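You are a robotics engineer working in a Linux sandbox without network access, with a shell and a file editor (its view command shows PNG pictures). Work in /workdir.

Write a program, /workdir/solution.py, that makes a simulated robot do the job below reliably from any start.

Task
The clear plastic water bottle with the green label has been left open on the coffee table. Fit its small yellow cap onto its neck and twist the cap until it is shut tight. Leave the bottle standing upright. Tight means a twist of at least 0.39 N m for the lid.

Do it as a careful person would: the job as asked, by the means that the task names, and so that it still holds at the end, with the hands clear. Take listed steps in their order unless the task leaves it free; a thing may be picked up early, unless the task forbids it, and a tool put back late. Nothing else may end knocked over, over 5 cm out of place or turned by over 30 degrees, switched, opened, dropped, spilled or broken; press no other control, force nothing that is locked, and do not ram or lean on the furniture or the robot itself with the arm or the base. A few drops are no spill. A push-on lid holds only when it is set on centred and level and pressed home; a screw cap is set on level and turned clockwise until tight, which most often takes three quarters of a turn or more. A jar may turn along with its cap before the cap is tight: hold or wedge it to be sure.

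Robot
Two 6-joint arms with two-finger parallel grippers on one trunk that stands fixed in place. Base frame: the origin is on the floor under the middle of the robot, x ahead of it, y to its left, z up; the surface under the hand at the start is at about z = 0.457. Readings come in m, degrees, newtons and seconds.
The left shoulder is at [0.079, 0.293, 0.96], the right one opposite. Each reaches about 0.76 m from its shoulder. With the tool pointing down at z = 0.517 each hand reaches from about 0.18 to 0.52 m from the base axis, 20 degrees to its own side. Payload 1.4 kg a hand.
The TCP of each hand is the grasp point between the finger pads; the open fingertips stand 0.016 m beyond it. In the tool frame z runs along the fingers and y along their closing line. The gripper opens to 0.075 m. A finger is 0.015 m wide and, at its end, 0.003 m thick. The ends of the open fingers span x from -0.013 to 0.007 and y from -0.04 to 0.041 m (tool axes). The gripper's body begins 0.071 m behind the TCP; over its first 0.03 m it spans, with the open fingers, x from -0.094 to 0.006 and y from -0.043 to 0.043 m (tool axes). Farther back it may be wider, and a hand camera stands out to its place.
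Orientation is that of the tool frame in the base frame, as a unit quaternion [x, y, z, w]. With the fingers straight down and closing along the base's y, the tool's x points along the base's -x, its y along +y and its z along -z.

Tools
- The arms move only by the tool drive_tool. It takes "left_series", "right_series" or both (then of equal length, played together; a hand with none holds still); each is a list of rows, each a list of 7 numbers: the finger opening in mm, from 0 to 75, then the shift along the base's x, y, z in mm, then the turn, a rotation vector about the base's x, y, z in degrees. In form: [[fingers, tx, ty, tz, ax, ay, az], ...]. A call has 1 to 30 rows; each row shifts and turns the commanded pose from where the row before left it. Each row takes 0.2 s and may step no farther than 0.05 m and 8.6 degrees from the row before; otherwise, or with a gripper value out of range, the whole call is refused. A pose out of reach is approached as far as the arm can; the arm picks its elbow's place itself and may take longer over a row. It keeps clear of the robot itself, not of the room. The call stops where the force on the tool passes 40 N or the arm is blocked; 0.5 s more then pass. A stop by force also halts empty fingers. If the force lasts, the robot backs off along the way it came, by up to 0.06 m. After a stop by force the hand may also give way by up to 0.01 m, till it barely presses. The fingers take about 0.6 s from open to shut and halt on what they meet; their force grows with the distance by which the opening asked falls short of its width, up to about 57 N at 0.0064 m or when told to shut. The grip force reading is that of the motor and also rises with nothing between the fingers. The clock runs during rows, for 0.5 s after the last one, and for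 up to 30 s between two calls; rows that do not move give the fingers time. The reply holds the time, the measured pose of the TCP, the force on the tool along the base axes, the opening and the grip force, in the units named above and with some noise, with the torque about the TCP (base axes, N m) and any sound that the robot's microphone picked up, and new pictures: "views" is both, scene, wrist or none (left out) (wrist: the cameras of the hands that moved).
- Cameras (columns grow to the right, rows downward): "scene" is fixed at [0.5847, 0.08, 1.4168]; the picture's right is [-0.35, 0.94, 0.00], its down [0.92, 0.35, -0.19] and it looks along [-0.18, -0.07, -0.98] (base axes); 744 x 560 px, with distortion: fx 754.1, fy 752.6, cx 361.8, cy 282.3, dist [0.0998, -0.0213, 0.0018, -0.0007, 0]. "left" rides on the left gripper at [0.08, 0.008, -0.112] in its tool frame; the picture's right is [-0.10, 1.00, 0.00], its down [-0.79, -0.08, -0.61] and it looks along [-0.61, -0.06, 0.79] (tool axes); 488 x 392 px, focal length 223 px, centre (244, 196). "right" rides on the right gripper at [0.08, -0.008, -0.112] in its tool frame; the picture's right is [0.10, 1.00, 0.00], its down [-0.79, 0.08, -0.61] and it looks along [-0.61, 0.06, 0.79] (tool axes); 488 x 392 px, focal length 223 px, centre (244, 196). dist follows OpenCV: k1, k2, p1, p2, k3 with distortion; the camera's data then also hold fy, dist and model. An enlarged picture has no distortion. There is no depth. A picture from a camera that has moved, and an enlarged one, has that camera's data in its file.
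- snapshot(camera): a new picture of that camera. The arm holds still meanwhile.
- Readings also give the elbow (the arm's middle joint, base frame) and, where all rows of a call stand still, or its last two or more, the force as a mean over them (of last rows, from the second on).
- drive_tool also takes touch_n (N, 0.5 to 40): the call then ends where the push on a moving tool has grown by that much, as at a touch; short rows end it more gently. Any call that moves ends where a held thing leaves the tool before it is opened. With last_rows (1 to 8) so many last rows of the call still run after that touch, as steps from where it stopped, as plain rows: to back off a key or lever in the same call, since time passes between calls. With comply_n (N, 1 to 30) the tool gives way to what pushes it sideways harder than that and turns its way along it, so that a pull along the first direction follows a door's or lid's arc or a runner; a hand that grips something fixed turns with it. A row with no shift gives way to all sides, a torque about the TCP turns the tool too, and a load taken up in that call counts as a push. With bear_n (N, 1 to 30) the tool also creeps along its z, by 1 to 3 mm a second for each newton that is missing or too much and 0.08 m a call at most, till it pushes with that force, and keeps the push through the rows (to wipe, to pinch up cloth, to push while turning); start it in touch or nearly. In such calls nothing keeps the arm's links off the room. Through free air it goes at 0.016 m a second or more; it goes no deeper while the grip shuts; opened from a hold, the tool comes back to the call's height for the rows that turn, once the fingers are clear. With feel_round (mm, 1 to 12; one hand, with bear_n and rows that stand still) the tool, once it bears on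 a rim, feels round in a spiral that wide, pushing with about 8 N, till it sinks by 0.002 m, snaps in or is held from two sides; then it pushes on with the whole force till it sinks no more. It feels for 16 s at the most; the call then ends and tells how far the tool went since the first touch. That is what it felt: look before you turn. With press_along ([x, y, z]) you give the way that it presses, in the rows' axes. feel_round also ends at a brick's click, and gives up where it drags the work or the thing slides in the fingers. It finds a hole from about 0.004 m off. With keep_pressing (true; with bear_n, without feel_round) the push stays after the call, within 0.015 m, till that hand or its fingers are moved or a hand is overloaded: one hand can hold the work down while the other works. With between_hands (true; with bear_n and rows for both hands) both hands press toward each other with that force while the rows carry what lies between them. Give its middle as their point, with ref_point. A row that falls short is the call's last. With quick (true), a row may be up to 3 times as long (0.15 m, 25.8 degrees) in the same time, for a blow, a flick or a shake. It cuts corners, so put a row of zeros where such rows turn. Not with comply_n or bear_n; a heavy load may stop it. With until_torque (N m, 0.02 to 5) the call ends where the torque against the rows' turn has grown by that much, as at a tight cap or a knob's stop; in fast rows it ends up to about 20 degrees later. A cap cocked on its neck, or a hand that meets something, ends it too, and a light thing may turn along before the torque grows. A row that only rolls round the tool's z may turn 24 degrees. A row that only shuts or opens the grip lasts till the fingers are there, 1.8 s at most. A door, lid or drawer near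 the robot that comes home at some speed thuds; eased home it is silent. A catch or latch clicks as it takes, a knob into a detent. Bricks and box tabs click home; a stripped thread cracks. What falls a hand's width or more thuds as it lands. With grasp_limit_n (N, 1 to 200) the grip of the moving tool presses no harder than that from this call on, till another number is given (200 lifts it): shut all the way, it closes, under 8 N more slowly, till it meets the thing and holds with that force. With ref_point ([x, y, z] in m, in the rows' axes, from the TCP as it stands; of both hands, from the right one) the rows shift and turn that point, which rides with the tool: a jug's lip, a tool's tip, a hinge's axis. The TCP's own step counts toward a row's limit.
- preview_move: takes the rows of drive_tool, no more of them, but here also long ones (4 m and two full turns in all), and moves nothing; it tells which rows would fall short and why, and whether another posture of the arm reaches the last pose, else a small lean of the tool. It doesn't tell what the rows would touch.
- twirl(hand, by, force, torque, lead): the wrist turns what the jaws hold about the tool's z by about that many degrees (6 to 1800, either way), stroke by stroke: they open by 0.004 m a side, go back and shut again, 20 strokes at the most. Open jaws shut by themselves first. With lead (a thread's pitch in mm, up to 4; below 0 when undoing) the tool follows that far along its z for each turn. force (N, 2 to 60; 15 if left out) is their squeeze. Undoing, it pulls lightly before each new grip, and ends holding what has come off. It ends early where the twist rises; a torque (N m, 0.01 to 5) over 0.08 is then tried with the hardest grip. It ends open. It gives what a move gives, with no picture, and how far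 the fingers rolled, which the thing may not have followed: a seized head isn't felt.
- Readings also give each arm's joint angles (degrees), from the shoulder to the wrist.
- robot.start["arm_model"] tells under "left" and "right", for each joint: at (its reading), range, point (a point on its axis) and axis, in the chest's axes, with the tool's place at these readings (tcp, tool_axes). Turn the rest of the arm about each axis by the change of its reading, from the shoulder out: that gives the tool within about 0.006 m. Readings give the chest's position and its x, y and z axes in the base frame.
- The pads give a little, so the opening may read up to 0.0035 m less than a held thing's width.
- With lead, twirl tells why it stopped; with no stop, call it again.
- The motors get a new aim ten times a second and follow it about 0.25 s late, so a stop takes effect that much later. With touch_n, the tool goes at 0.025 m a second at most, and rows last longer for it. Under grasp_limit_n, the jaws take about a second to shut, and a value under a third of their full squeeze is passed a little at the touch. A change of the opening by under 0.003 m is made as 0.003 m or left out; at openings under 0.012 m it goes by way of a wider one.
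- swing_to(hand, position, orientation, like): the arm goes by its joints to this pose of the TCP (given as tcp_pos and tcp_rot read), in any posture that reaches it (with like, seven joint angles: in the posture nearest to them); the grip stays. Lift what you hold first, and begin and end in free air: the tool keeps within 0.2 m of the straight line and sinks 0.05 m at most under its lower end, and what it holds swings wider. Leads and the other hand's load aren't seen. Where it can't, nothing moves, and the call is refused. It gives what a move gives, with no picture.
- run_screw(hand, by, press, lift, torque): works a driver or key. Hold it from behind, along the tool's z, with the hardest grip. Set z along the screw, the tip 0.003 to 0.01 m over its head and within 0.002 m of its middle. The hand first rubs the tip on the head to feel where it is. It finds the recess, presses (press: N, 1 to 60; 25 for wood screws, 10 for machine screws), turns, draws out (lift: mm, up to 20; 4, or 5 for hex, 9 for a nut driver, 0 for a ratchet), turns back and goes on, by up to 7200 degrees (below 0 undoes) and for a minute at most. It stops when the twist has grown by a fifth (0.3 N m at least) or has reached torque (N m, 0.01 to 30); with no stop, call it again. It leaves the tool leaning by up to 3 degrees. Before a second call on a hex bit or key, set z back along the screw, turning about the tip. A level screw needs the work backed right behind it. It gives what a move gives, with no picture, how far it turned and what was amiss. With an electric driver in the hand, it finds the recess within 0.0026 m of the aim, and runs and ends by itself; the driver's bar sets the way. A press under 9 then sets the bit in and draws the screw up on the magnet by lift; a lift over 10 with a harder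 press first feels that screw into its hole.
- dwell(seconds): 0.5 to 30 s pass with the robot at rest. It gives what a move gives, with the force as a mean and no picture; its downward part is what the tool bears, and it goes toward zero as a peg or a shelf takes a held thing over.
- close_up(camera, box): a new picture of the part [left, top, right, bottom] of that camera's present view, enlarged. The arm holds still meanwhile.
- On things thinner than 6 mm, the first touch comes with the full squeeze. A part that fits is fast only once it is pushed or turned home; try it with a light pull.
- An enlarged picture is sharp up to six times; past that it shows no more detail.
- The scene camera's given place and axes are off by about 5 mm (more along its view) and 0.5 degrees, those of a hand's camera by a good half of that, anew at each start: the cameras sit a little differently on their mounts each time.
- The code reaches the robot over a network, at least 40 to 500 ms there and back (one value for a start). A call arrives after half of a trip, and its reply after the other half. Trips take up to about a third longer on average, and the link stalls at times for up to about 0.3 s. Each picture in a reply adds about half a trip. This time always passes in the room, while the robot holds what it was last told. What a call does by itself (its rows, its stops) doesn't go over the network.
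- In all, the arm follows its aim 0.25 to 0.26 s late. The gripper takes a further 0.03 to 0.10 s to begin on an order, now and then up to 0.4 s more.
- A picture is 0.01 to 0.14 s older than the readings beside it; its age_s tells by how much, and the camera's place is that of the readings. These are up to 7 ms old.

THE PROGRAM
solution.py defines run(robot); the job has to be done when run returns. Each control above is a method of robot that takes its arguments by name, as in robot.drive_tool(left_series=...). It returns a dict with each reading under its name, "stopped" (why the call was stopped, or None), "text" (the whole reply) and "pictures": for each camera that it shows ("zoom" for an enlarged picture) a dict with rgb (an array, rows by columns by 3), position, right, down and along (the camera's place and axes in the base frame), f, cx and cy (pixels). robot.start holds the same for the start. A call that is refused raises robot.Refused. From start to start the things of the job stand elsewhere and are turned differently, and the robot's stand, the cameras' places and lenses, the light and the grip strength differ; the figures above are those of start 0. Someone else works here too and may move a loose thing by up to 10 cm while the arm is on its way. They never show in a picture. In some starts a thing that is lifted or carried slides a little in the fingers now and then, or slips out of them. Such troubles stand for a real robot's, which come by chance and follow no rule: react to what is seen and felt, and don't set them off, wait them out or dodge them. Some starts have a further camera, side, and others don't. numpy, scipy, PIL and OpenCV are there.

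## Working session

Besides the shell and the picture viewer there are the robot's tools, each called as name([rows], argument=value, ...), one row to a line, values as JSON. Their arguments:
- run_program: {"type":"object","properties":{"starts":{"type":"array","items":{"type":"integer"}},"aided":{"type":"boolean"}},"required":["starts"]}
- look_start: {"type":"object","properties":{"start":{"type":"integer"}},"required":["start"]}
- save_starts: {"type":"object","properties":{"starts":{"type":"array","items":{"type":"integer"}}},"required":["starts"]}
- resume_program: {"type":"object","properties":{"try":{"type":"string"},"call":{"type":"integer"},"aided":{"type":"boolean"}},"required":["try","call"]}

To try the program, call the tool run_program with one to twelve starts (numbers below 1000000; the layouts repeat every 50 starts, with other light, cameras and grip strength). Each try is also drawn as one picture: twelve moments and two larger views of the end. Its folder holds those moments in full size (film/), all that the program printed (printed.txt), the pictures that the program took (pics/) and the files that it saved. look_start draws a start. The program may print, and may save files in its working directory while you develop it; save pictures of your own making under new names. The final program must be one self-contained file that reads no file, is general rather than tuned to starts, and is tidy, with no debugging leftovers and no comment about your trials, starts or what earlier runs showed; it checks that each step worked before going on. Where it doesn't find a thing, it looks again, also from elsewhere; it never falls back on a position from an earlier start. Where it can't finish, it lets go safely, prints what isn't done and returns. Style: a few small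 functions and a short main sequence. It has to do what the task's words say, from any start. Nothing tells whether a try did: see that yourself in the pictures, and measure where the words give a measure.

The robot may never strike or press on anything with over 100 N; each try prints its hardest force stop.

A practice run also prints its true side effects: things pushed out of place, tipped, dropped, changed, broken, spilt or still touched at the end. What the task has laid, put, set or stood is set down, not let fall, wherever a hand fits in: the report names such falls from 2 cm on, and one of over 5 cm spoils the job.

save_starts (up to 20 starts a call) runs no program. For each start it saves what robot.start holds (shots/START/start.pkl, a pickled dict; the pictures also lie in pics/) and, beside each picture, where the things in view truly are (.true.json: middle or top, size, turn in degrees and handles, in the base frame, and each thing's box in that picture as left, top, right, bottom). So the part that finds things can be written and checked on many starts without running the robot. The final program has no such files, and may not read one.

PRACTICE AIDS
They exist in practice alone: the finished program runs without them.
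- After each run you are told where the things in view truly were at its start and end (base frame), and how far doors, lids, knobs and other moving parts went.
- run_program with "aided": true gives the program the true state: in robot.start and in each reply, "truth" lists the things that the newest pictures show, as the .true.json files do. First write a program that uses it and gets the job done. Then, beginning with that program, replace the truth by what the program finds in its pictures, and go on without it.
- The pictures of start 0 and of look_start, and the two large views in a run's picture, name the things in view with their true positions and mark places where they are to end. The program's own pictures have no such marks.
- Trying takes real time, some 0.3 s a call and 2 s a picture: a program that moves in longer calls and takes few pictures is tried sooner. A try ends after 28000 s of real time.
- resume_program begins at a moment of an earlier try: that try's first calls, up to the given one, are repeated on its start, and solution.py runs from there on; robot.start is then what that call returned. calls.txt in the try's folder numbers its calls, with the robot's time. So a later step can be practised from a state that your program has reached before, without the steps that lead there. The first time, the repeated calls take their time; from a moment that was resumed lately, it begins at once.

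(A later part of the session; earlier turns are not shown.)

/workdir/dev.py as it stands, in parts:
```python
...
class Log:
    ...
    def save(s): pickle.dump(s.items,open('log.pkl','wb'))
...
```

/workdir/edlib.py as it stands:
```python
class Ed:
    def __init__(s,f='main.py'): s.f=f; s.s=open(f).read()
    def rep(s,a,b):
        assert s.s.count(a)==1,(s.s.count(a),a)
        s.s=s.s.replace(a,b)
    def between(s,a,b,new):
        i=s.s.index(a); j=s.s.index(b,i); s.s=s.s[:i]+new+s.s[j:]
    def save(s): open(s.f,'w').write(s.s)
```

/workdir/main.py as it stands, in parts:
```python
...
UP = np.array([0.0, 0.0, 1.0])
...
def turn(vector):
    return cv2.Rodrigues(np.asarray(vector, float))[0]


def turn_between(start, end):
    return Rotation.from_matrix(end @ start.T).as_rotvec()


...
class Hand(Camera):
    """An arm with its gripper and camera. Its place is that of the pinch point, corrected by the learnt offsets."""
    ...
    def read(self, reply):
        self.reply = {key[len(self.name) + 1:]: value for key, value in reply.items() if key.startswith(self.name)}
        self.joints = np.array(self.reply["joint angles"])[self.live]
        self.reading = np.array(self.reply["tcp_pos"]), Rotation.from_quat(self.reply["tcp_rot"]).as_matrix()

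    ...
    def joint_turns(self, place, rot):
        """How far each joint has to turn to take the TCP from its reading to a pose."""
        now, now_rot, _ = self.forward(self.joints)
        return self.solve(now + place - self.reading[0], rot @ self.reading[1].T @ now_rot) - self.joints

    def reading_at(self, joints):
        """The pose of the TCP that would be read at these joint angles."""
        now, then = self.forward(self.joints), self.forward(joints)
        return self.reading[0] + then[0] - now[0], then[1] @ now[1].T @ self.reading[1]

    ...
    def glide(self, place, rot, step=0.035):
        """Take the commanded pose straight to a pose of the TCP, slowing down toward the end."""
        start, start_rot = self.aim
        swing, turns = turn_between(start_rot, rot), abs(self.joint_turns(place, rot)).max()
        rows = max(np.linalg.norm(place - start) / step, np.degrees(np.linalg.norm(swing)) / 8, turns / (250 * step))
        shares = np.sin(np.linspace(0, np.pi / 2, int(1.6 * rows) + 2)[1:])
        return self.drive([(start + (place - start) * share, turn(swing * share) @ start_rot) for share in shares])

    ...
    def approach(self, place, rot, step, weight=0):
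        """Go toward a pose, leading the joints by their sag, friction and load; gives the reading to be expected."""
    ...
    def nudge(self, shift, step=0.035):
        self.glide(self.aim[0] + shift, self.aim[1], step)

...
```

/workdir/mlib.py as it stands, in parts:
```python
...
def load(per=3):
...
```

```bash
cd /workdir; python3 - <<'EOF'
import pickle,numpy as np
np.set_printoptions(suppress=True,linewidth=200,precision=1)
I=pickle.load(open('runs/045_start428/log.pkl','rb'))
m=I[0][2]['arm_model']['right']; print(np.array(m['range']).tolist())
for n in list(range(20,33))+list(range(53,66)):
    nm,kw,o=I[n]
    rows=np.array(kw.get('right_series',[[0]*7])) if nm=='drive_tool' else None
    t={x['name']:x for x in o.get('truth') or []}
    print(n,nm[:5],'' if rows is None else (len(rows),rows[:,1:].sum(0)),1000*np.array(o.get('right_tcp_pos',[0])),o.get('right_joint angles'),o.get('right_ft_force'),[(k[:3],(1000*np.array(v['centre'])).round(),v['tilt']) for k,v in t.items() if k in('lid','water bottle')])
EOF
cat pl.py | head -20
```

```text
[[-148.0, 173.0], [-88.0, 118.0], [0.0, 0.0], [2.0, 175.0], [-88.0, 88.0], [2.0, 178.0], [-118.0, 118.0]]
20 previ  [0] None None [('wat', array([460., -71., 563.]), 0)]
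21 drive (15, array([213.6, 204.7, -93.7,  34.1, -20.4,  42.4])) [ 544.1 -120.1  776.1] [10.9, 52.7, 0.0, 82.2, 23.1, 47.1, -61.0] [-5.7, -0.5, 1.4] [('wat', array([460., -71., 563.]), 0), ('lid', array([552., -85., 463.]), 0)]
22 drive (10, array([   3. ,    0.6, -213.8,   -0. ,   -0. ,   -0. ])) [ 551.3 -118.1  563.2] [11.0, 89.1, 0.0, 62.6, 6.1, 47.2, -60.9] [-4.9, -1.5, 3.7] [('wat', array([460., -71., 563.]), 0), ('lid', array([552., -85., 463.]), 0)]
23 snaps  [0] None None [('wat', array([460., -71., 563.]), 0), ('lid', array([552., -85., 463.]), 0)]
24 close  [0] None None [('wat', array([460., -71., 563.]), 0), ('lid', array([552., -85., 463.]), 0)]
25 drive (5, array([ -4.9,  21.5, -52.1,  -0.1,   0.9,   0.2])) [546.5 -93.8 511.7] [13.7, 101.9, 0.0, 48.1, 6.2, 47.3, -58.2] [-6.5, -1.0, 5.3] [('wat', array([460., -71., 563.]), 0), ('lid', array([552., -85., 463.]), 0)]
26 close  [0] None None [('wat', array([460., -71., 563.]), 0), ('lid', array([552., -85., 463.]), 0)]
27 drive (14, array([  0.8,   8.6, -28.3,  -0.2,   0.2,  -0.1])) [551.4 -85.2 489.1] [14.5, 111.6, 0.0, 32.4, 11.3, 47.5, -57.3] [-12.4, -2.9, 12.6] [('wat', array([460., -71., 563.]), 0), ('lid', array([552., -85., 463.]), 0)]
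28 drive (3, array([-1.3, -0.7, -3.2, -0.1,  0.1, -0.2])) [560.5 -82.7 496.7] [14.6, 111.5, 0.0, 30.5, 12.1, 48.0, -56.8] [1.9, 0.3, 1.6] [('wat', array([460., -71., 563.]), 0), ('lid', array([552., -85., 463.]), 0)]
29 drive (4, array([-12.3,  -2.7, -12. ,   0.3,   0.9,   0.5])) [546.8 -85.4 481.9] [14.7, 112.2, 0.0, 33.0, 9.9, 47.9, -56.7] [-11.0, -2.9, 12.5] [('wat', array([460., -71., 563.]), 0), ('lid', array([552., -85., 463.]), 0)]
30 drive (2, array([0., 0., 0., 0., 0., 0.])) [557.4 -81.1 493.8] [14.7, 111.6, 0.0, 31.4, 11.0, 47.4, -56.9] [-12.6, -3.2, 16.2] [('wat', array([460., -71., 563.]), 0), ('lid', array([555., -85., 463.]), 0)]
31 drive (2, array([0., 0., 0., 0., 0., 0.])) [552.9 -82.1 489.4] [14.7, 112.1, 0.0, 31.4, 11.2, 47.4, -56.9] [-2.5, -1.5, 7.6] [('wat', array([460., -71., 563.]), 0), ('lid', array([555., -85., 463.]), 0)]
32 drive (13, array([  0. ,   0. , 280.9,   0. ,   0. ,   0. ])) [528.1 -90.4 736.9] [14.6, 57.6, 0.0, 82.7, 17.9, 47.5, -56.9] [3.5, 1.0, -2.5] [('wat', array([460., -71., 563.]), 0), ('lid', array([532., -83., 463.]), 0)]
53 drive (14, array([194.5, 207.9, -94.5,  34.2, -20.3,  43.6])) [ 526.5 -116.3  772.1] [11.9, 50.0, 0.0, 88.4, 19.5, 47.5, -61.3] [-5.6, -0.9, 1.5] [('wat', array([460., -71., 563.]), 0), ('lid', array([532., -83., 463.]), 0)]
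54 drive (10, array([   2.3,    0.5, -214.3,    0. ,   -0. ,    0. ])) [ 528.9 -113.3  558.9] [11.9, 86.7, 0.0, 70.5, 0.8, 46.8, -61.5] [-6.8, -0.9, 4.7] [('wat', array([460., -71., 563.]), 0), ('lid', array([532., -83., 463.]), 0)]
55 snaps  [0] None None [('wat', array([460., -71., 563.]), 0), ('lid', array([532., -83., 463.]), 0)]
56 close  [0] None None [('wat', array([460., -71., 563.]), 0), ('lid', array([532., -83., 463.]), 0)]
57 drive (6, array([ -2.4,  29.8, -55. ,  -0.1,   0.9,   0. ])) [538.9 -83.1 512.8] [15.1, 99.8, 0.0, 53.8, 0.3, 47.5, -57.2] [3.4, -1.4, 0.1] [('wat', array([458., -69., 564.]), 2), ('lid', array([532., -83., 463.]), 0)]
58 drive (2, array([-10.7,  -1. ,  -6.8,  -0.5,   1.6,   0.3])) [524.2 -82.8 503.2] [15.6, 100.4, 0.0, 54.7, 1.0, 47.7, -57.0] [2.5, -0.3, -0.2] [('wat', array([448., -67., 565.]), 7), ('lid', array([532., -83., 463.]), 0)]
59 drive (1, array([ 8. , -0.5,  3.6,  0.5, -1.2,  0. ])) [526.7 -83.9 502.9] [15.4, 100.7, 0.0, 53.8, 1.5, 47.6, -57.5] [-8.7, -1.4, 8.6] [('wat', array([449., -67., 565.]), 7), ('lid', array([532., -83., 463.]), 0)]
60 close  [0] None None [('wat', array([449., -67., 565.]), 6), ('lid', array([532., -83., 463.]), 0)]
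61 drive (7, array([  1.2,  -1.1, -20. ,   0.1,   0. ,  -0.4])) [533.4 -83.4 486.4] [15.2, 106.4, 0.0, 45.5, 3.2, 47.7, -57.3] [-7.8, -1.5, 7.9] [('wat', array([451., -68., 565.]), 6), ('lid', array([532., -83., 463.]), 0)]
62 drive (2, array([-4.7,  1.3, -1.8, -0.1,  0.3,  0.5])) [528.3 -82.2 483.6] [15.5, 106.5, 0.0, 46.0, 3.1, 47.7, -57.3] [-2.1, -1.4, 4.4] [('wat', array([447., -67., 565.]), 7), ('lid', array([532., -83., 463.]), 0)]
63 drive (2, array([0., 0., 0., 0., 0., 0.])) [526.3 -83.5 481.5] [15.4, 106.7, 0.0, 46.0, 3.3, 47.6, -57.2] [-8.1, -1.0, 8.7] [('wat', array([457., -70., 564.]), 2), ('lid', array([528., -82., 464.]), 0)]
64 drive (6, array([ -1.7, -14.9,  30. ,   0. ,   0. ,   0. ])) [510.6 -99.9 497.4] [14.1, 99.3, 0.0, 58.5, 1.6, 47.5, -59.2] [5.9, 1.4, -7.1] [('wat', array([448., -72., 565.]), 7), ('lid', array([511., -96., 478.]), 2)]
65 drive (13, array([  0. ,   0. , 270.2,   0. ,   0. ,   0. ])) [514.8 -99.9 767.3] [14.0, 50.8, 0.0, 87.7, 20.7, 47.5, -59.5] [3.3, 1.0, -3.1] [('wat', array([461., -71., 563.]), 0), ('lid', array([516., -96., 747.]), 2)]
import pickle,sys,cv2,numpy as np
run=sys.argv[1]; log=pickle.load(open(f'runs/{run}/log.pkl','rb')); cols=int(sys.argv[2]); w=int(sys.argv[3]); h=int(w*.8); ims=[]
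for i in map(int,sys.argv[4:]):
    for k,p in (log[i][2].get('pictures') or {}).items():
        im=p['rgb'][...,::-1]; s=min(w/im.shape[1],h/im.shape[0]); im=cv2.resize(im,None,fx=s,fy=s,interpolation=cv2.INTER_AREA); c=np.zeros((h,w,3),np.uint8); c[:im.shape[0],:im.shape[1]]=im[:h,:w]
        cv2.putText(c,f'{i} {k}',(4,14),0,.5,(0,255,0),1); ims.append(c)
while len(ims)%cols: ims.append(np.zeros_like(ims[0]))
cv2.imwrite('m.png',np.vstack([np.hstack(ims[i:i+cols]) for i in range(0,len(ims),cols)]))
```

View /workdir/runs/045_start428/film.png

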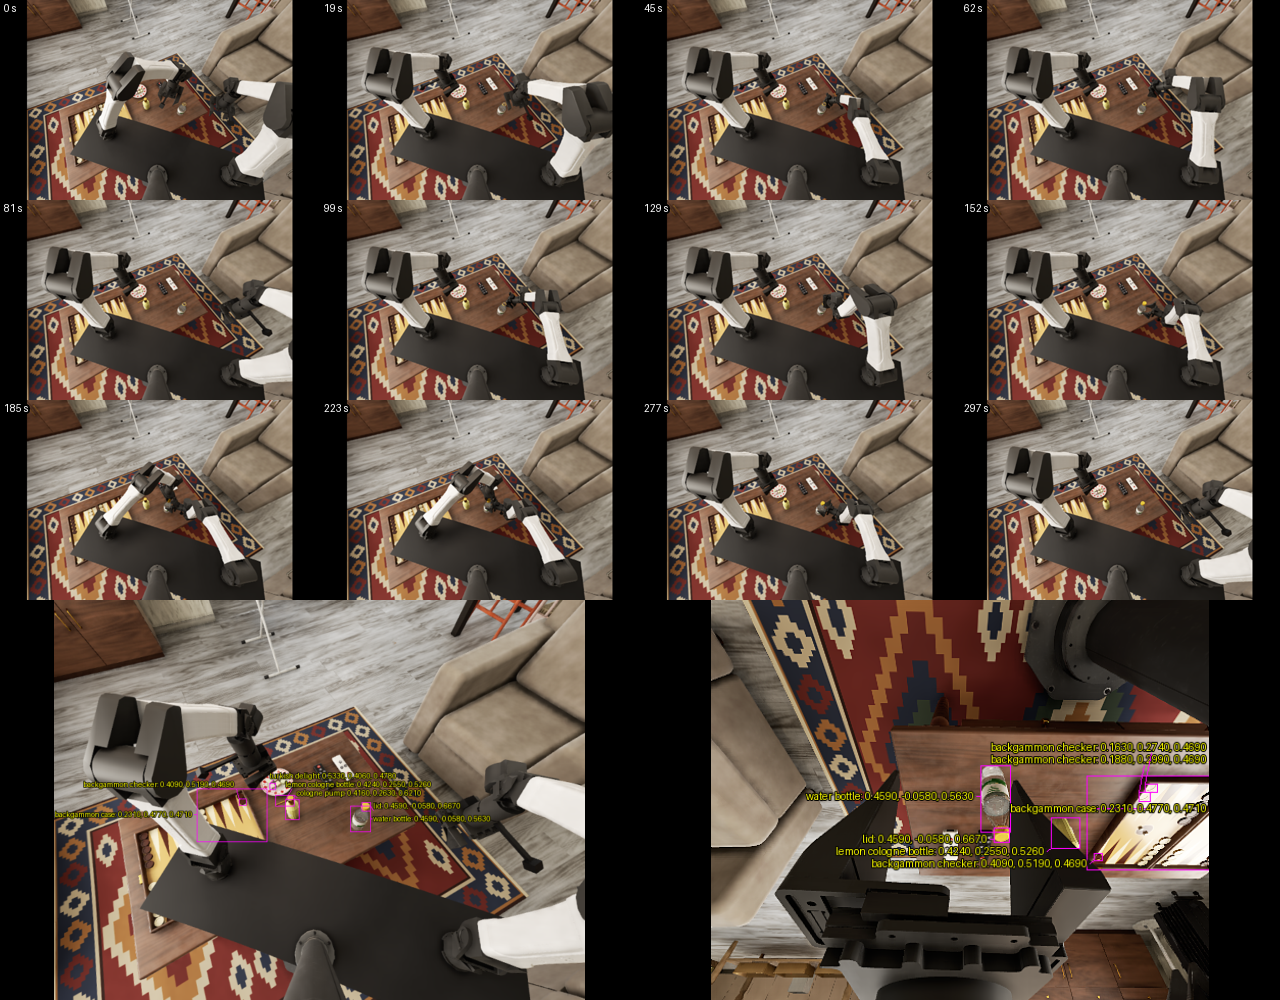

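```bash
cd /workdir; cat > solution.py <<'EOF'
import numpy as np
def run(robot):
    def show(o,tag=''): print(tag,'%.2f'%o['time'],(1000*np.array(o['right_tcp_pos'])).round(1),[o['right_joint angles'][i] for i in (1,3,4)],o['right_ft_force'])
    show(robot.start)
    for k in range(9): show(robot.dwell(seconds=0.5))
    show(robot.drive_tool(right_series=[[55,0,0,3,0,0,0]]*4),'up12')
    for k in range(5): show(robot.dwell(seconds=0.5))
EOF
grep -n . runs/045_start428/calls.txt | sed -n 25,31p | cut -c1-120
```

```text
25:25 45.0 s drive_tool
26:26 45.3 s close_up
27:27 49.2 s drive_tool
28:28 50.8 s drive_tool
29:29 52.6 s drive_tool
30:30 57.0 s drive_tool
31:31 58.6 s drive_tool
```

resume_program(try="045_start428", call=27)

```text
start 428: the program ran to its end; ended at 69 s after 15 calls; force stops 0; side effects: water bottle is still touched; picture: runs/046_start428/film.png
truly, at the start (base frame, m): water bottle middle [0.46, -0.071, 0.563], turned -29.0 degrees; cologne pump middle [0.416, 0.263, 0.621], slid to -0.0 (shut 0.0, open 0.014); lemon cologne bottle middle [0.424, 0.255, 0.526], turned -135.0 degrees; lid middle [0.552, -0.085, 0.463], turned -135.0 degrees
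truly, at the end (base frame, m): water bottle middle [0.459, -0.071, 0.564], turned -29.0 degrees; lid middle [0.546, -0.084, 0.463], turned -136.0 degrees; television remote channel four key middle [0.641, 0.115, 0.477], slid to -0.0 (shut 0.0, open 0.003); air conditioner remote power key middle [0.728, 0.049, 0.477], slid to -0.0 (shut 0.0, open 0.003); television remote channel three key middle [0.624, 0.132, 0.477], slid to -0.0 (shut 0.0, open 0.003); television remote channel two key middle [0.658, 0.132, 0.477], slid to -0.0 (shut 0.0, open 0.003); television remote channel one key middle [0.641, 0.148, 0.477], slid to -0.0 (shut 0.0, open 0.003); cologne pump middle [0.416, 0.263, 0.621], slid to -0.0 (shut 0.0, open 0.014); television remote last channel key middle [0.679, 0.153, 0.477], slid to -0.0 (shut 0.0, open 0.003); air conditioner remote warmer key middle [0.755, 0.093, 0.477], slid to -0.0 (shut 0.0, open 0.003); air conditioner remote middle [0.764, 0.085, 0.466], turned 135.0 degrees; air conditioner remote cooler key middle [0.772, 0.076, 0.477], slid to -0.0 (shut 0.0, open 0.003); television remote softer key middle [0.662, 0.17, 0.477], slid to -0.0 (shut 0.0, open 0.003); television remote middle [0.679, 0.17, 0.466], turned -45.0 degrees; television remote next channel key middle [0.701, 0.175, 0.477], slid to -0.0 (shut 0.0, open 0.003); television remote louder key middle [0.684, 0.192, 0.477], slid to -0.0 (shut 0.0, open 0.003)
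truly, parts that move: cologne pump slides from 0 (shut) to 14 (open) mm: -0 at the start, -0 to -0 on the way, -0 at the end; television remote channel three key slides from 0 (shut) to 3 (open) mm: -0 at the start, -0 to -0 on the way, -0 at the end; television remote channel four key slides from 0 (shut) to 3 (open) mm: -0 at the start, -0 to -0 on the way, -0 at the end; television remote channel one key slides from 0 (shut) to 3 (open) mm: -0 at the start, -0 to -0 on the way, -0 at the end; television remote channel two key slides from 0 (shut) to 3 (open) mm: -0 at the start, -0 to -0 on the way, -0 at the end; handset drawer slides from 0 (shut) to 208 (open) mm: 0 at the start, 0 to 0 on the way, 0 at the end; air conditioner remote power key slides from 0 (shut) to 3 (open) mm: -0 at the start, -0 to -0 on the way, -0 at the end; air conditioner remote warmer key slides from 0 (shut) to 3 (open) mm: -0 at the start, -0 to -0 on the way, -0 at the end
 49.20 [551.4 -84.9 489.2] [111.6, 32.4, 11.3] [-13.5, -4.2, 13.3]
 50.50 [555.2 -83.5 491.9] [111.7, 31.5, 11.5] [-1.4, -1.9, 5.3]
 51.80 [555.1 -83.4 491.9] [111.7, 31.5, 11.5] [-1.8, -0.7, 4.6]
 53.10 [555.1 -83.3 491.9] [111.7, 31.5, 11.5] [-3.6, -1.3, 4.5]
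 54.40 [555.  -83.3 491.8] [111.7, 31.5, 11.5] [-3.3, -1.7, 5.4]
 55.80 [555.  -83.2 491.8] [111.7, 31.5, 11.5] [-2.0, -1.4, 4.8]
 57.10 [554.9 -83.2 491.8] [111.7, 31.5, 11.5] [-2.1, -1.7, 4.1]
 58.40 [554.9 -83.1 491.8] [111.7, 31.5, 11.5] [-1.9, -1.3, 4.0]
 59.70 [554.8 -83.1 491.8] [111.7, 31.5, 11.5] [-2.1, -1.3, 4.6]
 61.10 [554.8 -83.1 491.7] [111.7, 31.6, 11.5] [-2.3, -0.1, 4.5]
up12 62.70 [540.2 -87.8 486.9] [108.8, 38.7, 9.1] [7.1, 0.9, -6.2]
 64.00 [540.1 -87.9 486.8] [108.8, 38.7, 9.1] [6.3, 0.2, -5.1]
 65.40 [540.  -87.9 486.8] [108.8, 38.7, 9.1] [6.2, 0.9, -5.4]
 66.70 [540.  -87.9 486.8] [108.8, 38.7, 9.1] [6.1, 1.5, -5.8]
 68.00 [539.9 -87.8 486.8] [108.8, 38.7, 9.1] [5.1, 0.7, -5.0]
 69.30 [539.9 -87.8 486.8] [108.8, 38.7, 9.1] [6.4, 1.3, -5.8]
```

```bash
cd /workdir; cat main.py dev.py > solution.py; cat > sh.py <<'EOF'
import pickle,glob,numpy as np,os
from scipy.spatial.transform import Rotation
out=[]
for f in sorted(glob.glob('runs/02[5-9]*/log.pkl')+glob.glob('runs/0[3-9]*/log.pkl')):
    if '033_start113' in f: continue
    I=pickle.load(open(f,'rb'))
    if 'arm_model' not in I[0][2]: continue
    for h in ('right','left'):
        aim=np.array(I[0][2][h+'_tcp_pos']); best=None
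        for n,(nm,kw,o) in enumerate(I):
            if nm!='drive_tool': continue
            if h+'_series' in kw:
                aim=aim+np.array(kw[h+'_series'])[:,1:4].sum(0)/1000
                j=o[h+'_joint angles']; lag=1000*(np.array(o[h+'_tcp_pos'])-aim)
                if j[1]>106: out.append((f[5:-8],h,n,j,lag,o[h+'_ft_force'],'out of reach' in o['text'],o[h+'_tcp_pos']))
                if 'out of reach' in o['text']: aim=np.array(o[h+'_tcp_pos'])
            if o.get('stopped'): aim=np.array(o[h+'_tcp_pos'])
pickle.dump(out,open('sh.pkl','wb'))
EOF
python3 sh.py; python3 - <<'EOF'
import pickle,numpy as np,collections
out=pickle.load(open('/workdir/sh.pkl','rb')); g=collections.defaultdict(list)
for o in out: g[o[0],o[1]].append(o)
rows=[max(v,key=lambda o:o[3][1]) for v in g.values()]
for o in sorted(rows,key=lambda o:-o[3][1])[:42]: print(o[0].replace('_start',':'),o[1][0],o[2],[round(x) if i!=1 else x for i,x in enumerate(o[3]) if i!=2],o[4].round().astype(int),np.round(o[5]).astype(int),'OOR'*o[6])
EOF
```

```text
027:53 r 41 [25, 118.3, 25, -9, 90, 0] [-2  0 -3] [ 5  3 -4] 
039:69 l 26 [37, 117.9, 28, -6, 67, -28] [2 0 0] [ 2 -3 -4] 
041:303 r 82 [28, 117.7, 30, -42, 71, -4] [-13  -8 -25] [ 2  1 -4] 
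033:103 r 97 [26, 117.6, 28, -7, 90, 0] [8 7 8] [1 2 1] 
037:69 l 29 [37, 117.6, 27, -5, 67, -28] [ 6 -3  8] [ 3 -1  0] 
029:103 r 52 [26, 117.5, 30, -13, 91, 0] [0 0 1] [-5 -2  5] 
035:103 r 35 [26, 117.5, 31, -14, 91, 1] [3 1 3] [-5 -3  7] 
025:3 r 37 [26, 117.3, 28, -9, 90, 1] [ 6  0 17] [ 3  0 -1] OOR
030:203 r 26 [25, 117.3, 32, -15, 90, -1] [1 3 3] [5 2 0] 
030:53 r 36 [26, 117.3, 31, -14, 91, 0] [2 2 3] [-3 -2  3] 
043:203 r 29 [26, 117.2, 31, -14, 90, -1] [2 3 4] [-6 -4  7] 
030:153 r 38 [25, 117.1, 31, -12, 90, 0] [6 2 6] [5 2 0] 
043:214 r 115 [47, 117.1, 31, -46, 71, -5] [2 0 2] [ 1  1 -2] 
038:69 l 25 [37, 117.0, 30, -7, 67, -27] [ 3 -1  4] [0 0 3] 
040:69 l 25 [37, 117.0, 30, -7, 67, -27] [ 3 -1  4] [0 0 3] 
043:200 r 63 [42, 116.6, 31, -47, 92, 1] [3 3 9] [ 2  2 -2] 
035:100 r 71 [38, 116.5, 31, -51, 74, -2] [ 4  4 11] [0 0 2] 
033:100 r 78 [38, 116.2, 31, -52, 73, -2] [0 1 2] [4 3 0] 
027:50 r 86 [42, 116.1, 28, -45, 92, 1] [ 8  5 17] [-6 -5 10] 
033:105 r 55 [26, 115.9, 32, -42, 51, -10] [4 1 8] [1 1 0] 
033:114 r 118 [47, 115.8, 34, -48, 70, -5] [3 2 7] [1 1 0] 
041:164 r 136 [47, 115.5, 33, -51, 70, -4] [ 7  5 13] [-4 -5  5] 
027:55 r 58 [27, 115.4, 33, -43, 51, -10] [4 1 6] [-2 -2  2] 
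043:264 r 116 [47, 115.4, 33, -47, 70, -5] [2 3 6] [-3 -3  4] 
043:164 r 118 [48, 114.5, 36, -48, 72, -5] [4 3 7] [ 0  1 -1] 
044:405 r 66 [26, 114.3, 35, -44, 51, -11] [-11  -8 -24] [-2 -1 -2] 
028:153 r 34 [25, 114.1, 29, -5, 90, 0] [5 5 8] [0 1 2] 
033:112 r 121 [44, 114.0, 35, -37, 36, -17] [3 2 5] [ 0 -1  2] 
041:157 r 20 [30, 114.0, 35, -11, 88, -2] [5 1 5] [-3 -2  4] 
044:407 r 20 [30, 114.0, 35, -11, 88, -1] [5 3 6] [ 0 -1  2] 
044:412 r 66 [44, 114.0, 34, -36, 34, -18] [4 0 6] [-3 -4  5] 
045:427 r 130 [49, 113.9, 36, -53, 74, -2] [0 2 4] [-2 -2  3] 
033:127 r 139 [49, 113.6, 36, -54, 74, -3] [3 1 7] [-1  0 -1] 
041:152 r 109 [35, 113.1, 40, -46, 52, -9] [1 3 4] [ 2  3 -3] 
044:402 r 123 [35, 112.8, 41, -46, 52, -9] [4 1 6] [ 2  1 -2] 
045:428 r 29 [15, 112.2, 33, 10, 48, -57] [19  4 20] [-11  -3  12] 
028:3 r 34 [25, 112.1, 36, -13, 90, 1] [3 4 6] [-5 -2  6] 
028:203 r 22 [26, 111.9, 36, -13, 90, -1] [3 4 5] [-9 -4  8] 
030:100 r 19 [27, 111.9, 39, -18, 92, 1] [5 4 6] [-5 -3  7] 
025:5 r 150 [31, 111.5, 45, -54, 71, -5] [4 2 7] [ 1  1 -1] 
028:103 r 111 [25, 111.3, 37, -13, 90, 0] [4 1 5] [-5 -2  5] 
030:250 r 21 [27, 111.0, 41, -19, 94, 3] [3 0 3] [ 3  2 -1] 
```

```bash
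cd /workdir; python3 - <<'EOF'
import pickle,numpy as np,collections,cv2,glob
out=pickle.load(open('/workdir/sh.pkl','rb')); g=collections.defaultdict(list)
for o in out:
    if abs(o[3][0])<24: g[o[0],o[1]].append(o)
rows=[max(v,key=lambda o:o[3][1]) for v in g.values()]
for o in sorted(rows,key=lambda o:-o[3][1])[:8]: print(o[0].replace('_start',':'),o[1][0],o[2],[round(x) if i!=1 else x for i,x in enumerate(o[3]) if i!=2],o[4].round().astype(int),np.round(o[5]).astype(int),'OOR'*o[6])
I=pickle.load(open('runs/045_start428/log.pkl','rb'))
print(I[30][2]['text'][-620:])
print(sorted(glob.glob('runs/046_start428/film/*'))[:14])
EOF
```

```text
045:428 r 29 [15, 112.2, 33, 10, 48, -57] [19  4 20] [-11  -3  12] 
 angles: [-6.1, 8.9, 0.0, 121.8, 45.6, 84.7, -40.3]
left_elbow: [0.1201, 0.3058, 1.221]
right_tcp_pos: [0.5574, -0.0811, 0.4938]
right_tcp_rot: [-0.598, 0.688, 0.255, 0.323]
right_ft_force: [-12.6, -3.2, 16.2]
right_mean force: [-11.01, -3.23, 14.47]
right_moment: [0.08, -0.08, 0.0]
right_width: 0.0
right_grip_force: 30.8
right_joint angles: [14.7, 111.6, 0.0, 31.4, 11.0, 47.4, -56.9]
right_elbow: [0.3171, -0.2331, 0.863]
right joints allow a turn about the tool's z of: [0.0, -60.0]
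chest position: [-0.0001, -0.0, 0.9601]
chest axes: [[1.0, 0.0, 0.0], [0.0, 1.0, 0.0], [0.0, 0.0, 1.0]]
head pan, tilt: [17.0, 62.9]
['runs/046_start428/film/00_0s.png', 'runs/046_start428/film/01_8s.png', 'runs/046_start428/film/02_13s.png', 'runs/046_start428/film/03_19s.png', 'runs/046_start428/film/04_24s.png', 'runs/046_start428/film/05_30s.png', 'runs/046_start428/film/06_45s.png', 'runs/046_start428/film/07_50s.png', 'runs/046_start428/film/08_56s.png', 'runs/046_start428/film/09_61s.png', 'runs/046_start428/film/10_67s.png', 'runs/046_start428/film/11_69s.png']
```

```bash
cd /workdir; python3 - <<'EOF'
import cv2,pickle,numpy as np
a=cv2.imread('runs/046_start428/film/08_56s.png'); print(a.shape)
h,w=a.shape[:2]; c=a[int(.3*h):,int(.45*w):]; c=cv2.resize(c,None,fx=620/c.shape[0],fy=620/c.shape[0],interpolation=cv2.INTER_CUBIC)
I=pickle.load(open('runs/045_start428/log.pkl','rb')); s=I[0][2]['pictures']; print(list(s))
b=s['scene']['rgb'][...,::-1]; b=cv2.resize(b,None,fx=620/b.shape[0],fy=620/b.shape[0])
cv2.imwrite('m.png',np.hstack([c[:620],b[:620]]))
EOF
```

```text
(400, 640, 3)
['scene', 'right', 'left', 'side']
```

View /workdir/m.png

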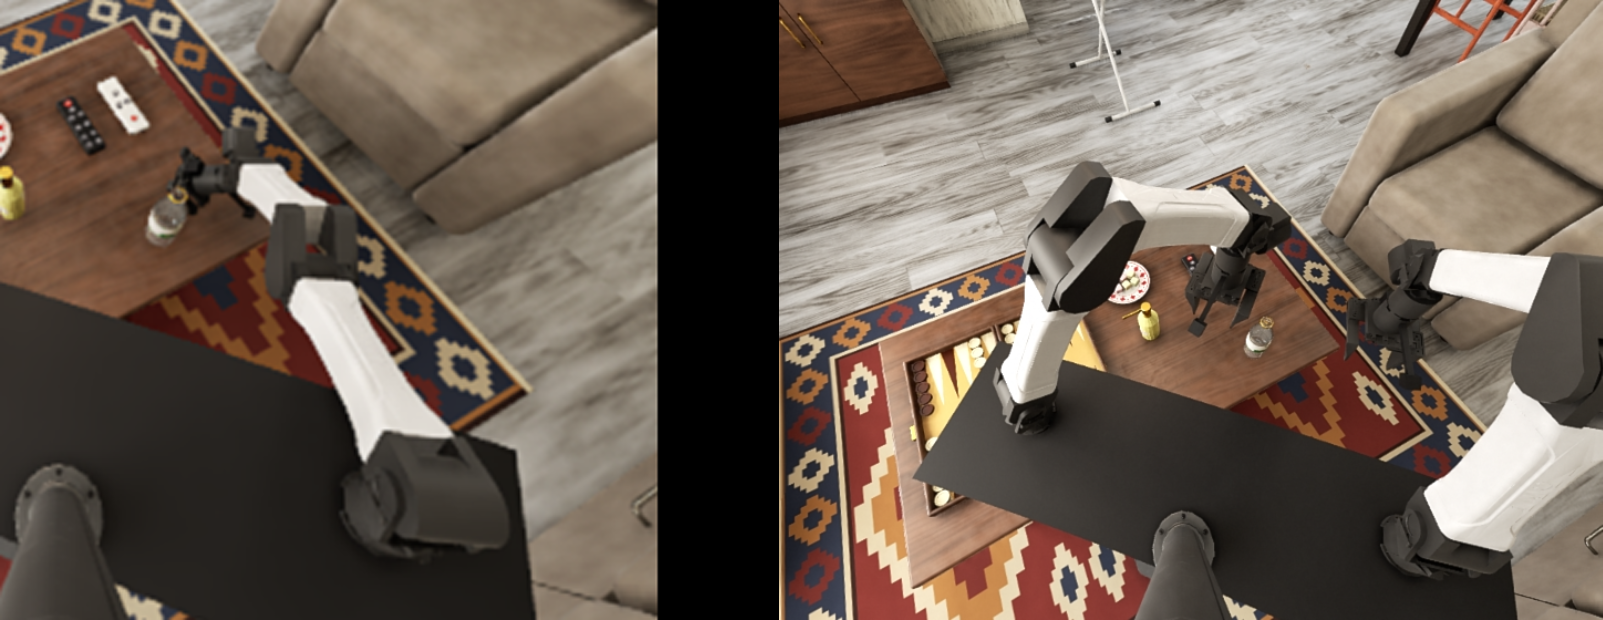

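```bash
cd /workdir; cat > probe.py <<'EOF'

import pickle
np.set_printoptions(suppress=True,linewidth=200,precision=1)
def run(robot):
    I=pickle.load(open('/workdir/runs/045_start428/log.pkl','rb'))
    class R:
        start=I[0][2]
        def __getattr__(s,n): return getattr(robot,n)
    h,l=Hand(R(),'right'),Hand(R(),'left'); h.other=l; h.read(robot.start); h.aim=h.reading; h.opening=55
    def go(j,show=True):
        ok=h.glide(*h.reading_at(np.array(j,float)),0.02)
        if show: print(j[:2],ok,h.joints,'lag',1000*(h.reading[0]-h.aim[0]),h.reply['ft_force'],h.reply.get('joints allow'))
    h.nudge(0.2*UP)
    for yaw in 14.6,5,20:
        go([yaw,80,35,-35,90,0],False)
        for s in 108,111,113,115,117: go([yaw,s,33,-40,90,0])
        go([yaw,80,35,-35,90,0],False)
EOF
cat main.py probe.py > solution.py
```

```text
(no output)
```

resume_program(try="045_start428", call=22)

```text
start 428: the program ran to its end; ended at 121 s after 25 calls; force stops 0; side effects: none; picture: runs/047_start428/film.png
truly, at the start (base frame, m): water bottle middle [0.46, -0.071, 0.563], turned -29.0 degrees; cologne pump middle [0.416, 0.263, 0.621], slid to -0.0 (shut 0.0, open 0.014); lemon cologne bottle middle [0.424, 0.255, 0.526], turned -135.0 degrees; lid middle [0.552, -0.085, 0.463], turned -135.0 degrees
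truly, at the end (base frame, m): water bottle middle [0.46, -0.071, 0.563], turned -29.0 degrees; cologne pump middle [0.416, 0.263, 0.621], slid to -0.0 (shut 0.0, open 0.014); lemon cologne bottle middle [0.424, 0.255, 0.526], turned -135.0 degrees; die middle [0.237, 0.449, 0.471], turned -80.0 degrees; die middle [0.233, 0.488, 0.471], turned -115.0 degrees; backgammon case middle [0.231, 0.477, 0.471], turned -45.0 degrees; backgammon checker middle [0.409, 0.519, 0.469], turned -135.0 degrees; turkish delight middle [0.533, 0.406, 0.478], turned -135.0 degrees
truly, parts that move: cologne pump slides from 0 (shut) to 14 (open) mm: -0 at the start, -0 to -0 on the way, -0 at the end; television remote channel three key slides from 0 (shut) to 3 (open) mm: -0 at the start, -0 to -0 on the way, -0 at the end; television remote channel four key slides from 0 (shut) to 3 (open) mm: -0 at the start, -0 to -0 on the way, -0 at the end; television remote channel one key slides from 0 (shut) to 3 (open) mm: -0 at the start, -0 to -0 on the way, -0 at the end; television remote channel two key slides from 0 (shut) to 3 (open) mm: -0 at the start, -0 to -0 on the way, -0 at the end; handset drawer slides from 0 (shut) to 208 (open) mm: 0 at the start, 0 to 0 on the way, 0 at the end; air conditioner remote power key slides from 0 (shut) to 3 (open) mm: -0 at the start, -0 to -0 on the way, -0 at the end; air conditioner remote warmer key slides from 0 (shut) to 3 (open) mm: -0 at the start, -0 to -0 on the way, -0 at the end
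[14.6, 108] True [ 14.5 106.9  36.  -42.9  89.1  -0.1] lag [-2.5  1.9  2.3] [-6.6, -2.4, 6.1] None
[14.6, 111] True [ 14.6 110.3  35.3 -42.7  89.1  -0.1] lag [-2.2  1.7  1.7] [-6.3, -1.6, 5.5] None
[14.6, 113] True [ 14.6 112.5  34.5 -42.3  89.1  -0.1] lag [-0.4  2.5  3.8] [-7.7, -2.2, 8.1] None
[14.6, 115] True [ 14.7 113.1  34.1 -41.9  89.1  -0.1] lag [10.4  5.7 21.2] [-2.6, -1.5, 6.0] None
[14.6, 117] True [ 14.6 113.3  34.7 -42.2  89.1  -0.1] lag [20.4  8.7 37.5] [-19.1, -6.2, 24.5] None
[5, 108] True [  5.1 106.8  36.5 -43.3  89.5  -0.1] lag [-2.6  2.4  2.5] [-9.7, 0.3, 7.7] None
[5, 111] True [  5.1 110.5  34.9 -42.4  89.5  -0.1] lag [-2.2  2.6  1.2] [-5.8, -0.3, 5.5] None
[5, 113] True [  5.1 112.1  35.6 -42.2  89.5  -0.1] lag [-3.   2.   0.2] [2.9, 0.2, -0.7] None
[5, 115] True [  5.1 113.4  36.2 -42.4  89.4  -0.1] lag [-0.5  2.5  4.7] [-9.7, -0.7, 9.7] None
[5, 117] True [  5.1 113.6  35.6 -42.5  89.4  -0.2] lag [16.1  4.2 29.1] [-13.0, -1.0, 16.2] None
[20, 108] True [ 20.  107.2  35.2 -42.6  89.4   0.1] lag [-1.1  1.2  2.6] [-13.2, -4.7, 10.5] None
[20, 111] True [ 20.1 111.3  33.1 -41.3  89.4  -0.1] lag [-1.1  3.   1.6] [8.8, 1.8, -5.5] None
[20, 113] True [ 20.1 112.6  33.8 -41.4  89.5  -0.1] lag [0.5 3.  4.2] [-1.4, -1.4, 2.7] None
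[20, 115] True [ 20.  112.8  34.1 -41.2  89.4   0. ] lag [10.2  5.4 21.2] [-13.6, -4.7, 15.8] None
[20, 117] True [ 20.1 113.1  34.  -41.6  89.5   0. ] lag [23.2 11.5 41.9] [-18.6, -6.7, 23.8] None
```

```bash
cd /workdir; python3 - <<'EOF'
s=open('probe.py').read()
s=s.replace("for yaw in 14.6,5,20:","for yaw in -25,-8,45:").replace("for s in 108,111,113,115,117: go([yaw,s,33,-40,90,0])","for s in 111,114,116: go([yaw,s,33,-45,90,0])").replace("[yaw,80,35,-35,90,0]","[yaw,80,35,-35,90,0]")
open('probe.py','w').write(s)
EOF
cat main.py probe.py > solution.py; python3 - <<'EOF'
import pickle,numpy as np,collections
out=pickle.load(open('/workdir/sh.pkl','rb'))
for o in out:
    if o[3][1]>109 and o[4][2]>9: print(o[0].replace('_start',':'),o[1][0],o[2],[round(x) if i!=1 else x for i,x in enumerate(o[3]) if i!=2][:3],o[4].round().astype(int),np.round(o[5]).astype(int),'OOR'*o[6],end=' | ')
EOF
```

```text
025:3 r 34 [25, 111.7, 36] [ 8  5 11] [0 0 2]  | 025:3 r 35 [25, 111.8, 36] [ 9  3 10] [1 0 2]  | 025:3 r 37 [26, 117.3, 28] [ 6  0 17] [ 3  0 -1] OOR | 025:3 r 38 [26, 116.7, 30] [ 4  0 16] [-4 -3  5] OOR | 027:50 r 82 [42, 116.0, 29] [ 5  4 14] [-5 -4  7]  | 027:50 r 83 [42, 115.9, 28] [ 8  6 19] [ 3  3 -1]  | 027:50 r 84 [42, 116.0, 28] [ 8  7 19] [1 1 1]  | 027:50 r 85 [42, 116.0, 28] [ 8  6 18] [3 2 0]  | 027:50 r 86 [42, 116.1, 28] [ 8  5 17] [-6 -5 10]  | 027:50 r 87 [42, 116.0, 28] [ 9  6 20] [ 3  2 -1]  | 027:50 r 88 [42, 116.0, 29] [ 6  7 16] [-8 -8 12]  | 027:50 r 89 [42, 116.0, 29] [ 6  4 14] [-7 -5 12]  | 027:50 r 90 [42, 116.0, 28] [ 5  6 14] [-4 -4  8]  | 027:53 r 76 [25, 113.2, 30] [7 4 9] [ 5  3 -3]  | 027:53 r 141 [25, 110.7, 37] [ 7  7 11] [0 0 2]  | 027:53 r 217 [26, 111.1, 36] [ 9  6 13] [0 1 2]  | 027:53 r 292 [25, 110.8, 37] [ 6  5 10] [-2  0  3]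  | 027:53 r 336 [25, 111.2, 37] [ 6  6 11] [-4  0  7]  | 030:153 r 34 [25, 114.1, 28] [7 5 9] [ 5  2 -2]  | 030:203 r 29 [25, 110.3, 48] [11  7 11] [-2 -1  4]  | 030:203 r 30 [25, 110.4, 48] [ 9  6 10] [ 0 -1  2]  | 033:100 r 124 [38, 113.7, 37] [ 8  3 16] [-6 -5  7]  | 033:100 r 125 [38, 113.8, 37] [ 6  6 17] [6 5 0]  | 033:100 r 212 [38, 110.6, 45] [ 8  1 14] [-4 -3  6]  | 033:100 r 213 [38, 110.7, 44] [ 6  4 14] [-2 -3  4]  | 033:100 r 254 [38, 111.6, 43] [3 3 9] [-2 -2  4]  | 033:103 r 51 [26, 116.4, 29] [10  5 12] [1 0 2]  | 035:100 r 70 [38, 115.9, 28] [10  6 21] [-8 -6 11]  | 035:100 r 71 [38, 116.5, 31] [ 4  4 11] [0 0 2]  | 035:100 r 73 [38, 116.4, 31] [ 7  5 14] [-3 -3  6]  | 035:100 r 74 [38, 116.4, 31] [ 4  5 12] [-4 -2  6]  | 035:100 r 140 [38, 113.0, 40] [ 4  6 15] [ 5  4 -1]  | 035:100 r 141 [38, 113.1, 40] [ 4  5 13] [1 1 0]  | 041:164 r 128 [47, 115.2, 33] [ 9  3 14] [-4 -6  8]  | 041:164 r 129 [47, 115.2, 33] [ 6  4 13] [-1 -1  2]  | 041:164 r 136 [47, 115.5, 33] [ 7  5 13] [-4 -5  5]  | 041:164 r 166 [47, 114.3, 36] [ 9  2 14] [-7 -9 11]  | 041:164 r 167 [47, 114.6, 35] [ 7  4 14] [0 0 0]  | 041:164 r 199 [47, 114.7, 35] [ 7  5 14] [ 1  0 -1]  | 041:164 r 235 [47, 114.4, 35] [ 8  2 13] [-5 -7  7]  | 041:164 r 236 [48, 114.3, 35] [ 5  4 12] [ 3  3 -1]  | 041:164 r 245 [48, 114.3, 36] [ 6  4 12] [0 0 1]  | 041:164 r 282 [52, 113.6, 33] [ 7  5 14] [-6 -8  9]  | 041:164 r 283 [52, 113.6, 33] [ 5  6 14] [-3 -4  4]  | 043:200 r 62 [42, 116.5, 31] [ 5  4 13] [-2 -2  4]  | 043:200 r 134 [42, 114.5, 37] [ 3  4 10] [-7 -6 10]  | 045:428 r 27 [14, 111.6, 32] [10  1 12] [-12  -3  13]  | 045:428 r 28 [15, 111.5, 30] [21  4 23] [2 0 2]  | 045:428 r 29 [15, 112.2, 33] [19  4 20] [-11  -3  12]  | 045:428 r 30 [15, 111.6, 31] [30  8 32] [-13  -3  16]  | 045:428 r 31 [15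, 112.1, 31] [25  7 27] [-2 -2  8]  | 
```

resume_program(try="045_start428", call=22)

```text
start 428: the program ran to its end; ended at 126 s after 21 calls; force stops 0; side effects: none; picture: runs/048_start428/film.png
truly, at the start (base frame, m): water bottle middle [0.46, -0.071, 0.563], turned -29.0 degrees; cologne pump middle [0.416, 0.263, 0.621], slid to -0.0 (shut 0.0, open 0.014); lemon cologne bottle middle [0.424, 0.255, 0.526], turned -135.0 degrees; lid middle [0.552, -0.085, 0.463], turned -135.0 degrees
truly, at the end (base frame, m): water bottle middle [0.46, -0.071, 0.563], turned -29.0 degrees; cologne pump middle [0.416, 0.263, 0.621], slid to -0.0 (shut 0.0, open 0.014); lemon cologne bottle middle [0.424, 0.255, 0.526], turned -135.0 degrees; die middle [0.237, 0.449, 0.471], turned -80.0 degrees; backgammon checker middle [0.188, 0.299, 0.469], turned -135.0 degrees; die middle [0.233, 0.488, 0.471], turned -115.0 degrees; backgammon case middle [0.231, 0.477, 0.471], turned -45.0 degrees; backgammon checker middle [0.163, 0.274, 0.469], turned -135.0 degrees; backgammon checker middle [0.409, 0.519, 0.469], turned -135.0 degrees; turkish delight middle [0.533, 0.406, 0.478], turned -135.0 degrees
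truly, parts that move: cologne pump slides from 0 (shut) to 14 (open) mm: -0 at the start, -0 to -0 on the way, -0 at the end; air conditioner remote power key slides from 0 (shut) to 3 (open) mm: -0 at the start, -0 to -0 on the way, -0 at the end; television remote channel four key slides from 0 (shut) to 3 (open) mm: -0 at the start, -0 to -0 on the way, -0 at the end; television remote channel three key slides from 0 (shut) to 3 (open) mm: -0 at the start, -0 to -0 on the way, -0 at the end; television remote channel two key slides from 0 (shut) to 3 (open) mm: -0 at the start, -0 to -0 on the way, -0 at the end; television remote channel one key slides from 0 (shut) to 3 (open) mm: -0 at the start, -0 to -0 on the way, -0 at the end; air conditioner remote warmer key slides from 0 (shut) to 3 (open) mm: -0 at the start, -0 to -0 on the way, -0 at the end; air conditioner remote cooler key slides from 0 (shut) to 3 (open) mm: -0 at the start, -0 to -0 on the way, -0 at the end
[-25, 111] True [-25.3 110.2  35.8 -47.7  88.8  -0.1] lag [-3.   0.7  0.9] [2.4, -0.4, -1.5] None
[-25, 114] True [-25.3 112.8  35.9 -47.6  88.8  -0.3] lag [-1.8  1.   2.6] [-8.5, 4.1, 10.1] None
[-25, 116] True [-25.4 114.7  36.6 -48.   88.8  -0.3] lag [-3.2  0.6  1.4] [-7.6, 2.7, 7.4] None
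[-8, 111] True [ -8.3 109.9  36.1 -48.   88.9  -0.1] lag [-2.7 -0.3  2.6] [-8.3, 0.8, 6.7] None
[-8, 114] True [ -8.3 112.8  36.4 -48.   88.9  -0.1] lag [-2.9 -0.5  1.2] [-10.7, 2.4, 10.9] None
[-8, 116] True [ -8.4 113.4  34.2 -47.3  88.8  -0.1] lag [14.7 -2.4 29.7] [-15.1, 2.2, 18.6] None
[45, 111] True [ 45.4 111.5  32.4 -45.9  89.7   0.1] lag [-3.8  4.5  2.3] [-5.5, -5.4, 7.3] None
[45, 114] True [ 45.5 112.5  31.  -45.6  89.8   0.2] lag [ 9.  17.8 34.6] [-4.9, -4.6, 11.0] None
[45, 116] True [ 45.4 112.9  30.8 -45.1  89.7   0.2] lag [17.1 25.8 51.7] [-5.5, -4.5, 14.5] None
```

```bash
cd /workdir; cat main.py dev.py > solution.py; cat > si.py <<'EOF'
import pickle,glob,numpy as np,os,sys
from main import *
out=[]
for f in sorted(glob.glob('runs/03[3-9]*/log.pkl')+glob.glob('runs/04[0-5]*/log.pkl')+glob.glob('runs/030*/log.pkl')+glob.glob('runs/027_start50/log.pkl'))[int(sys.argv[1])::2]:
    if '033_start113' in f: continue
    I=pickle.load(open(f,'rb'))
    if 'arm_model' not in I[0][2]: continue
    class R: start=I[0][2]
    h=Hand(R(),'right'); h.high[1]=130; h.low[2]=10
    for n,(nm,kw,o) in enumerate(I):
        if nm!='drive_tool' or 'right_series' not in kw: continue
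        b=h.joints; h.read(o)
        for row in kw['right_series']: h.aim=(h.aim[0]+np.array(row[1:4])/1000,turn(np.radians(row[4:]))@h.aim[1])
        if 'out of reach' in o['text'] or o.get('stopped'): h.aim=h.reading; continue
        if h.joints[1]>100: out.append((f[5:-8],n,row[0],h.joints,h.joints-b,h.joint_turns(*h.aim),1000*(h.reading[0]-h.aim[0])))
pickle.dump(out,open('si%s.pkl'%sys.argv[1],'wb'))
EOF
(python3 si.py 0 & python3 si.py 1; wait); python3 - <<'EOF'
import pickle,numpy as np,collections
np.set_printoptions(suppress=True,linewidth=200,precision=1)
O=[o for k in '01' for o in pickle.load(open(f'/workdir/si{k}.pkl','rb')) if o[2]>0]
for lo,hi in (100,106),(106,110),(110,114),(114,120):
    s=[o for o in O if lo<o[3][1]<=hi]; print(lo,len(s),np.percentile([o[5][1] for o in s],[5,50,90,97,100]))
g=collections.defaultdict(list)
for o in O:
    if o[5][1]>1.4: g[o[0]].append('%d:%.1f/%.1f(%.1f)'%(o[1],o[3][1],o[5][1],o[4][1]))
for k,v in sorted(g.items()): print(k.replace('_start',':'),*v[:7])
EOF
```

```text
100 238 [-0.9  0.6  1.   1.2  1.6]
106 66 [-0.1  0.7  1.1  1.2  1.8]
110 67 [-0.3  0.8  1.2  2.5  3.1]
114 63 [-0.   0.8  1.6  1.9  2. ]
027:50 82:116.0/1.6(5.8) 83:115.9/1.9(-0.1) 84:116.0/2.0(0.1) 85:116.0/1.4(0.0) 86:116.1/1.7(0.1) 87:116.0/1.8(-0.1) 89:116.0/2.0(0.0)
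030:153 36:116.0/1.9(1.9)
033:103 52:116.2/1.6(-0.2)
033:105 54:115.3/1.5(6.0) 66:101.5/1.6(0.0) 129:108.9/1.8(-0.1)
035:100 70:115.9/1.4(8.1)
041:164 166:114.3/1.5(6.5)
043:200 62:116.5/1.5(8.4)
045:428 27:111.6/1.9(9.7) 28:111.5/2.5(-0.1) 29:112.2/2.7(0.7) 31:112.1/3.1(0.5)
```

```bash
cd /workdir; cat > ed6.py <<'EOF'
from edlib import Ed
e=Ed()
e.rep('''        """Go about that near to a pose, or to the nearest in reach."""
        for slack in np.linspace(1, 2.2, 7):
            goal, goal_rot = self.approach(place, rot, step)
            miss, askew = np.linalg.norm([goal - self.reading[0], turn_between(self.reading[1], goal_rot)], axis=1)
            if miss < slack * within and askew < slack * (0.01 + 5 * within):
                return
''','''        """Go about that near to a pose, or to the nearest in reach; a shoulder that stays behind has met its stop."""
        for slack in np.linspace(1, 2.2, 7):
            sag, (goal, goal_rot) = self.sag, self.approach(place, rot, step)
            miss, askew = np.linalg.norm([goal - self.reading[0], turn_between(self.reading[1], goal_rot)], axis=1)
            if self.joints[1] > LOW_SHOULDER and self.joint_turns(*self.aim)[1] > 1.7:
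                self.high[1], self.sag = self.joints[1] + 1, sag
            elif miss < slack * within and askew < slack * (0.01 + 5 * within):
                return
''')
e.rep('''STIFFNESS =''','''LOW_SHOULDER = 108  # degrees from which on the shoulder may meet its stop, as its reading can be off
STIFFNESS =''')
e.rep('''    fingertips = [(cap + side * 0.027 * aside, 0.012) for side in (1, -1)]''','''    fingers = [(cap + side * 0.038 * aside, 0.012) for side in (1, -1)]''')
e.rep('''(*fingertips, *body, forearm)''','''(*fingers, *body, forearm)''')
e.rep('''        if room > -5:''','''        if room > -13:''')
e.save()
EOF
python3 ed6.py; awk 'length>120' main.py; cat main.py dev.py > solution.py; grep -n "def joint_turns" -A4 main.py
```

```text
352:    def joint_turns(self, place, rot):
353-        """How far each joint has to turn to take the TCP from its reading to a pose."""
354-        now, now_rot, _ = self.forward(self.joints)
355-        return self.solve(now + place - self.reading[0], rot @ self.reading[1].T @ now_rot) - self.joints
356-
```

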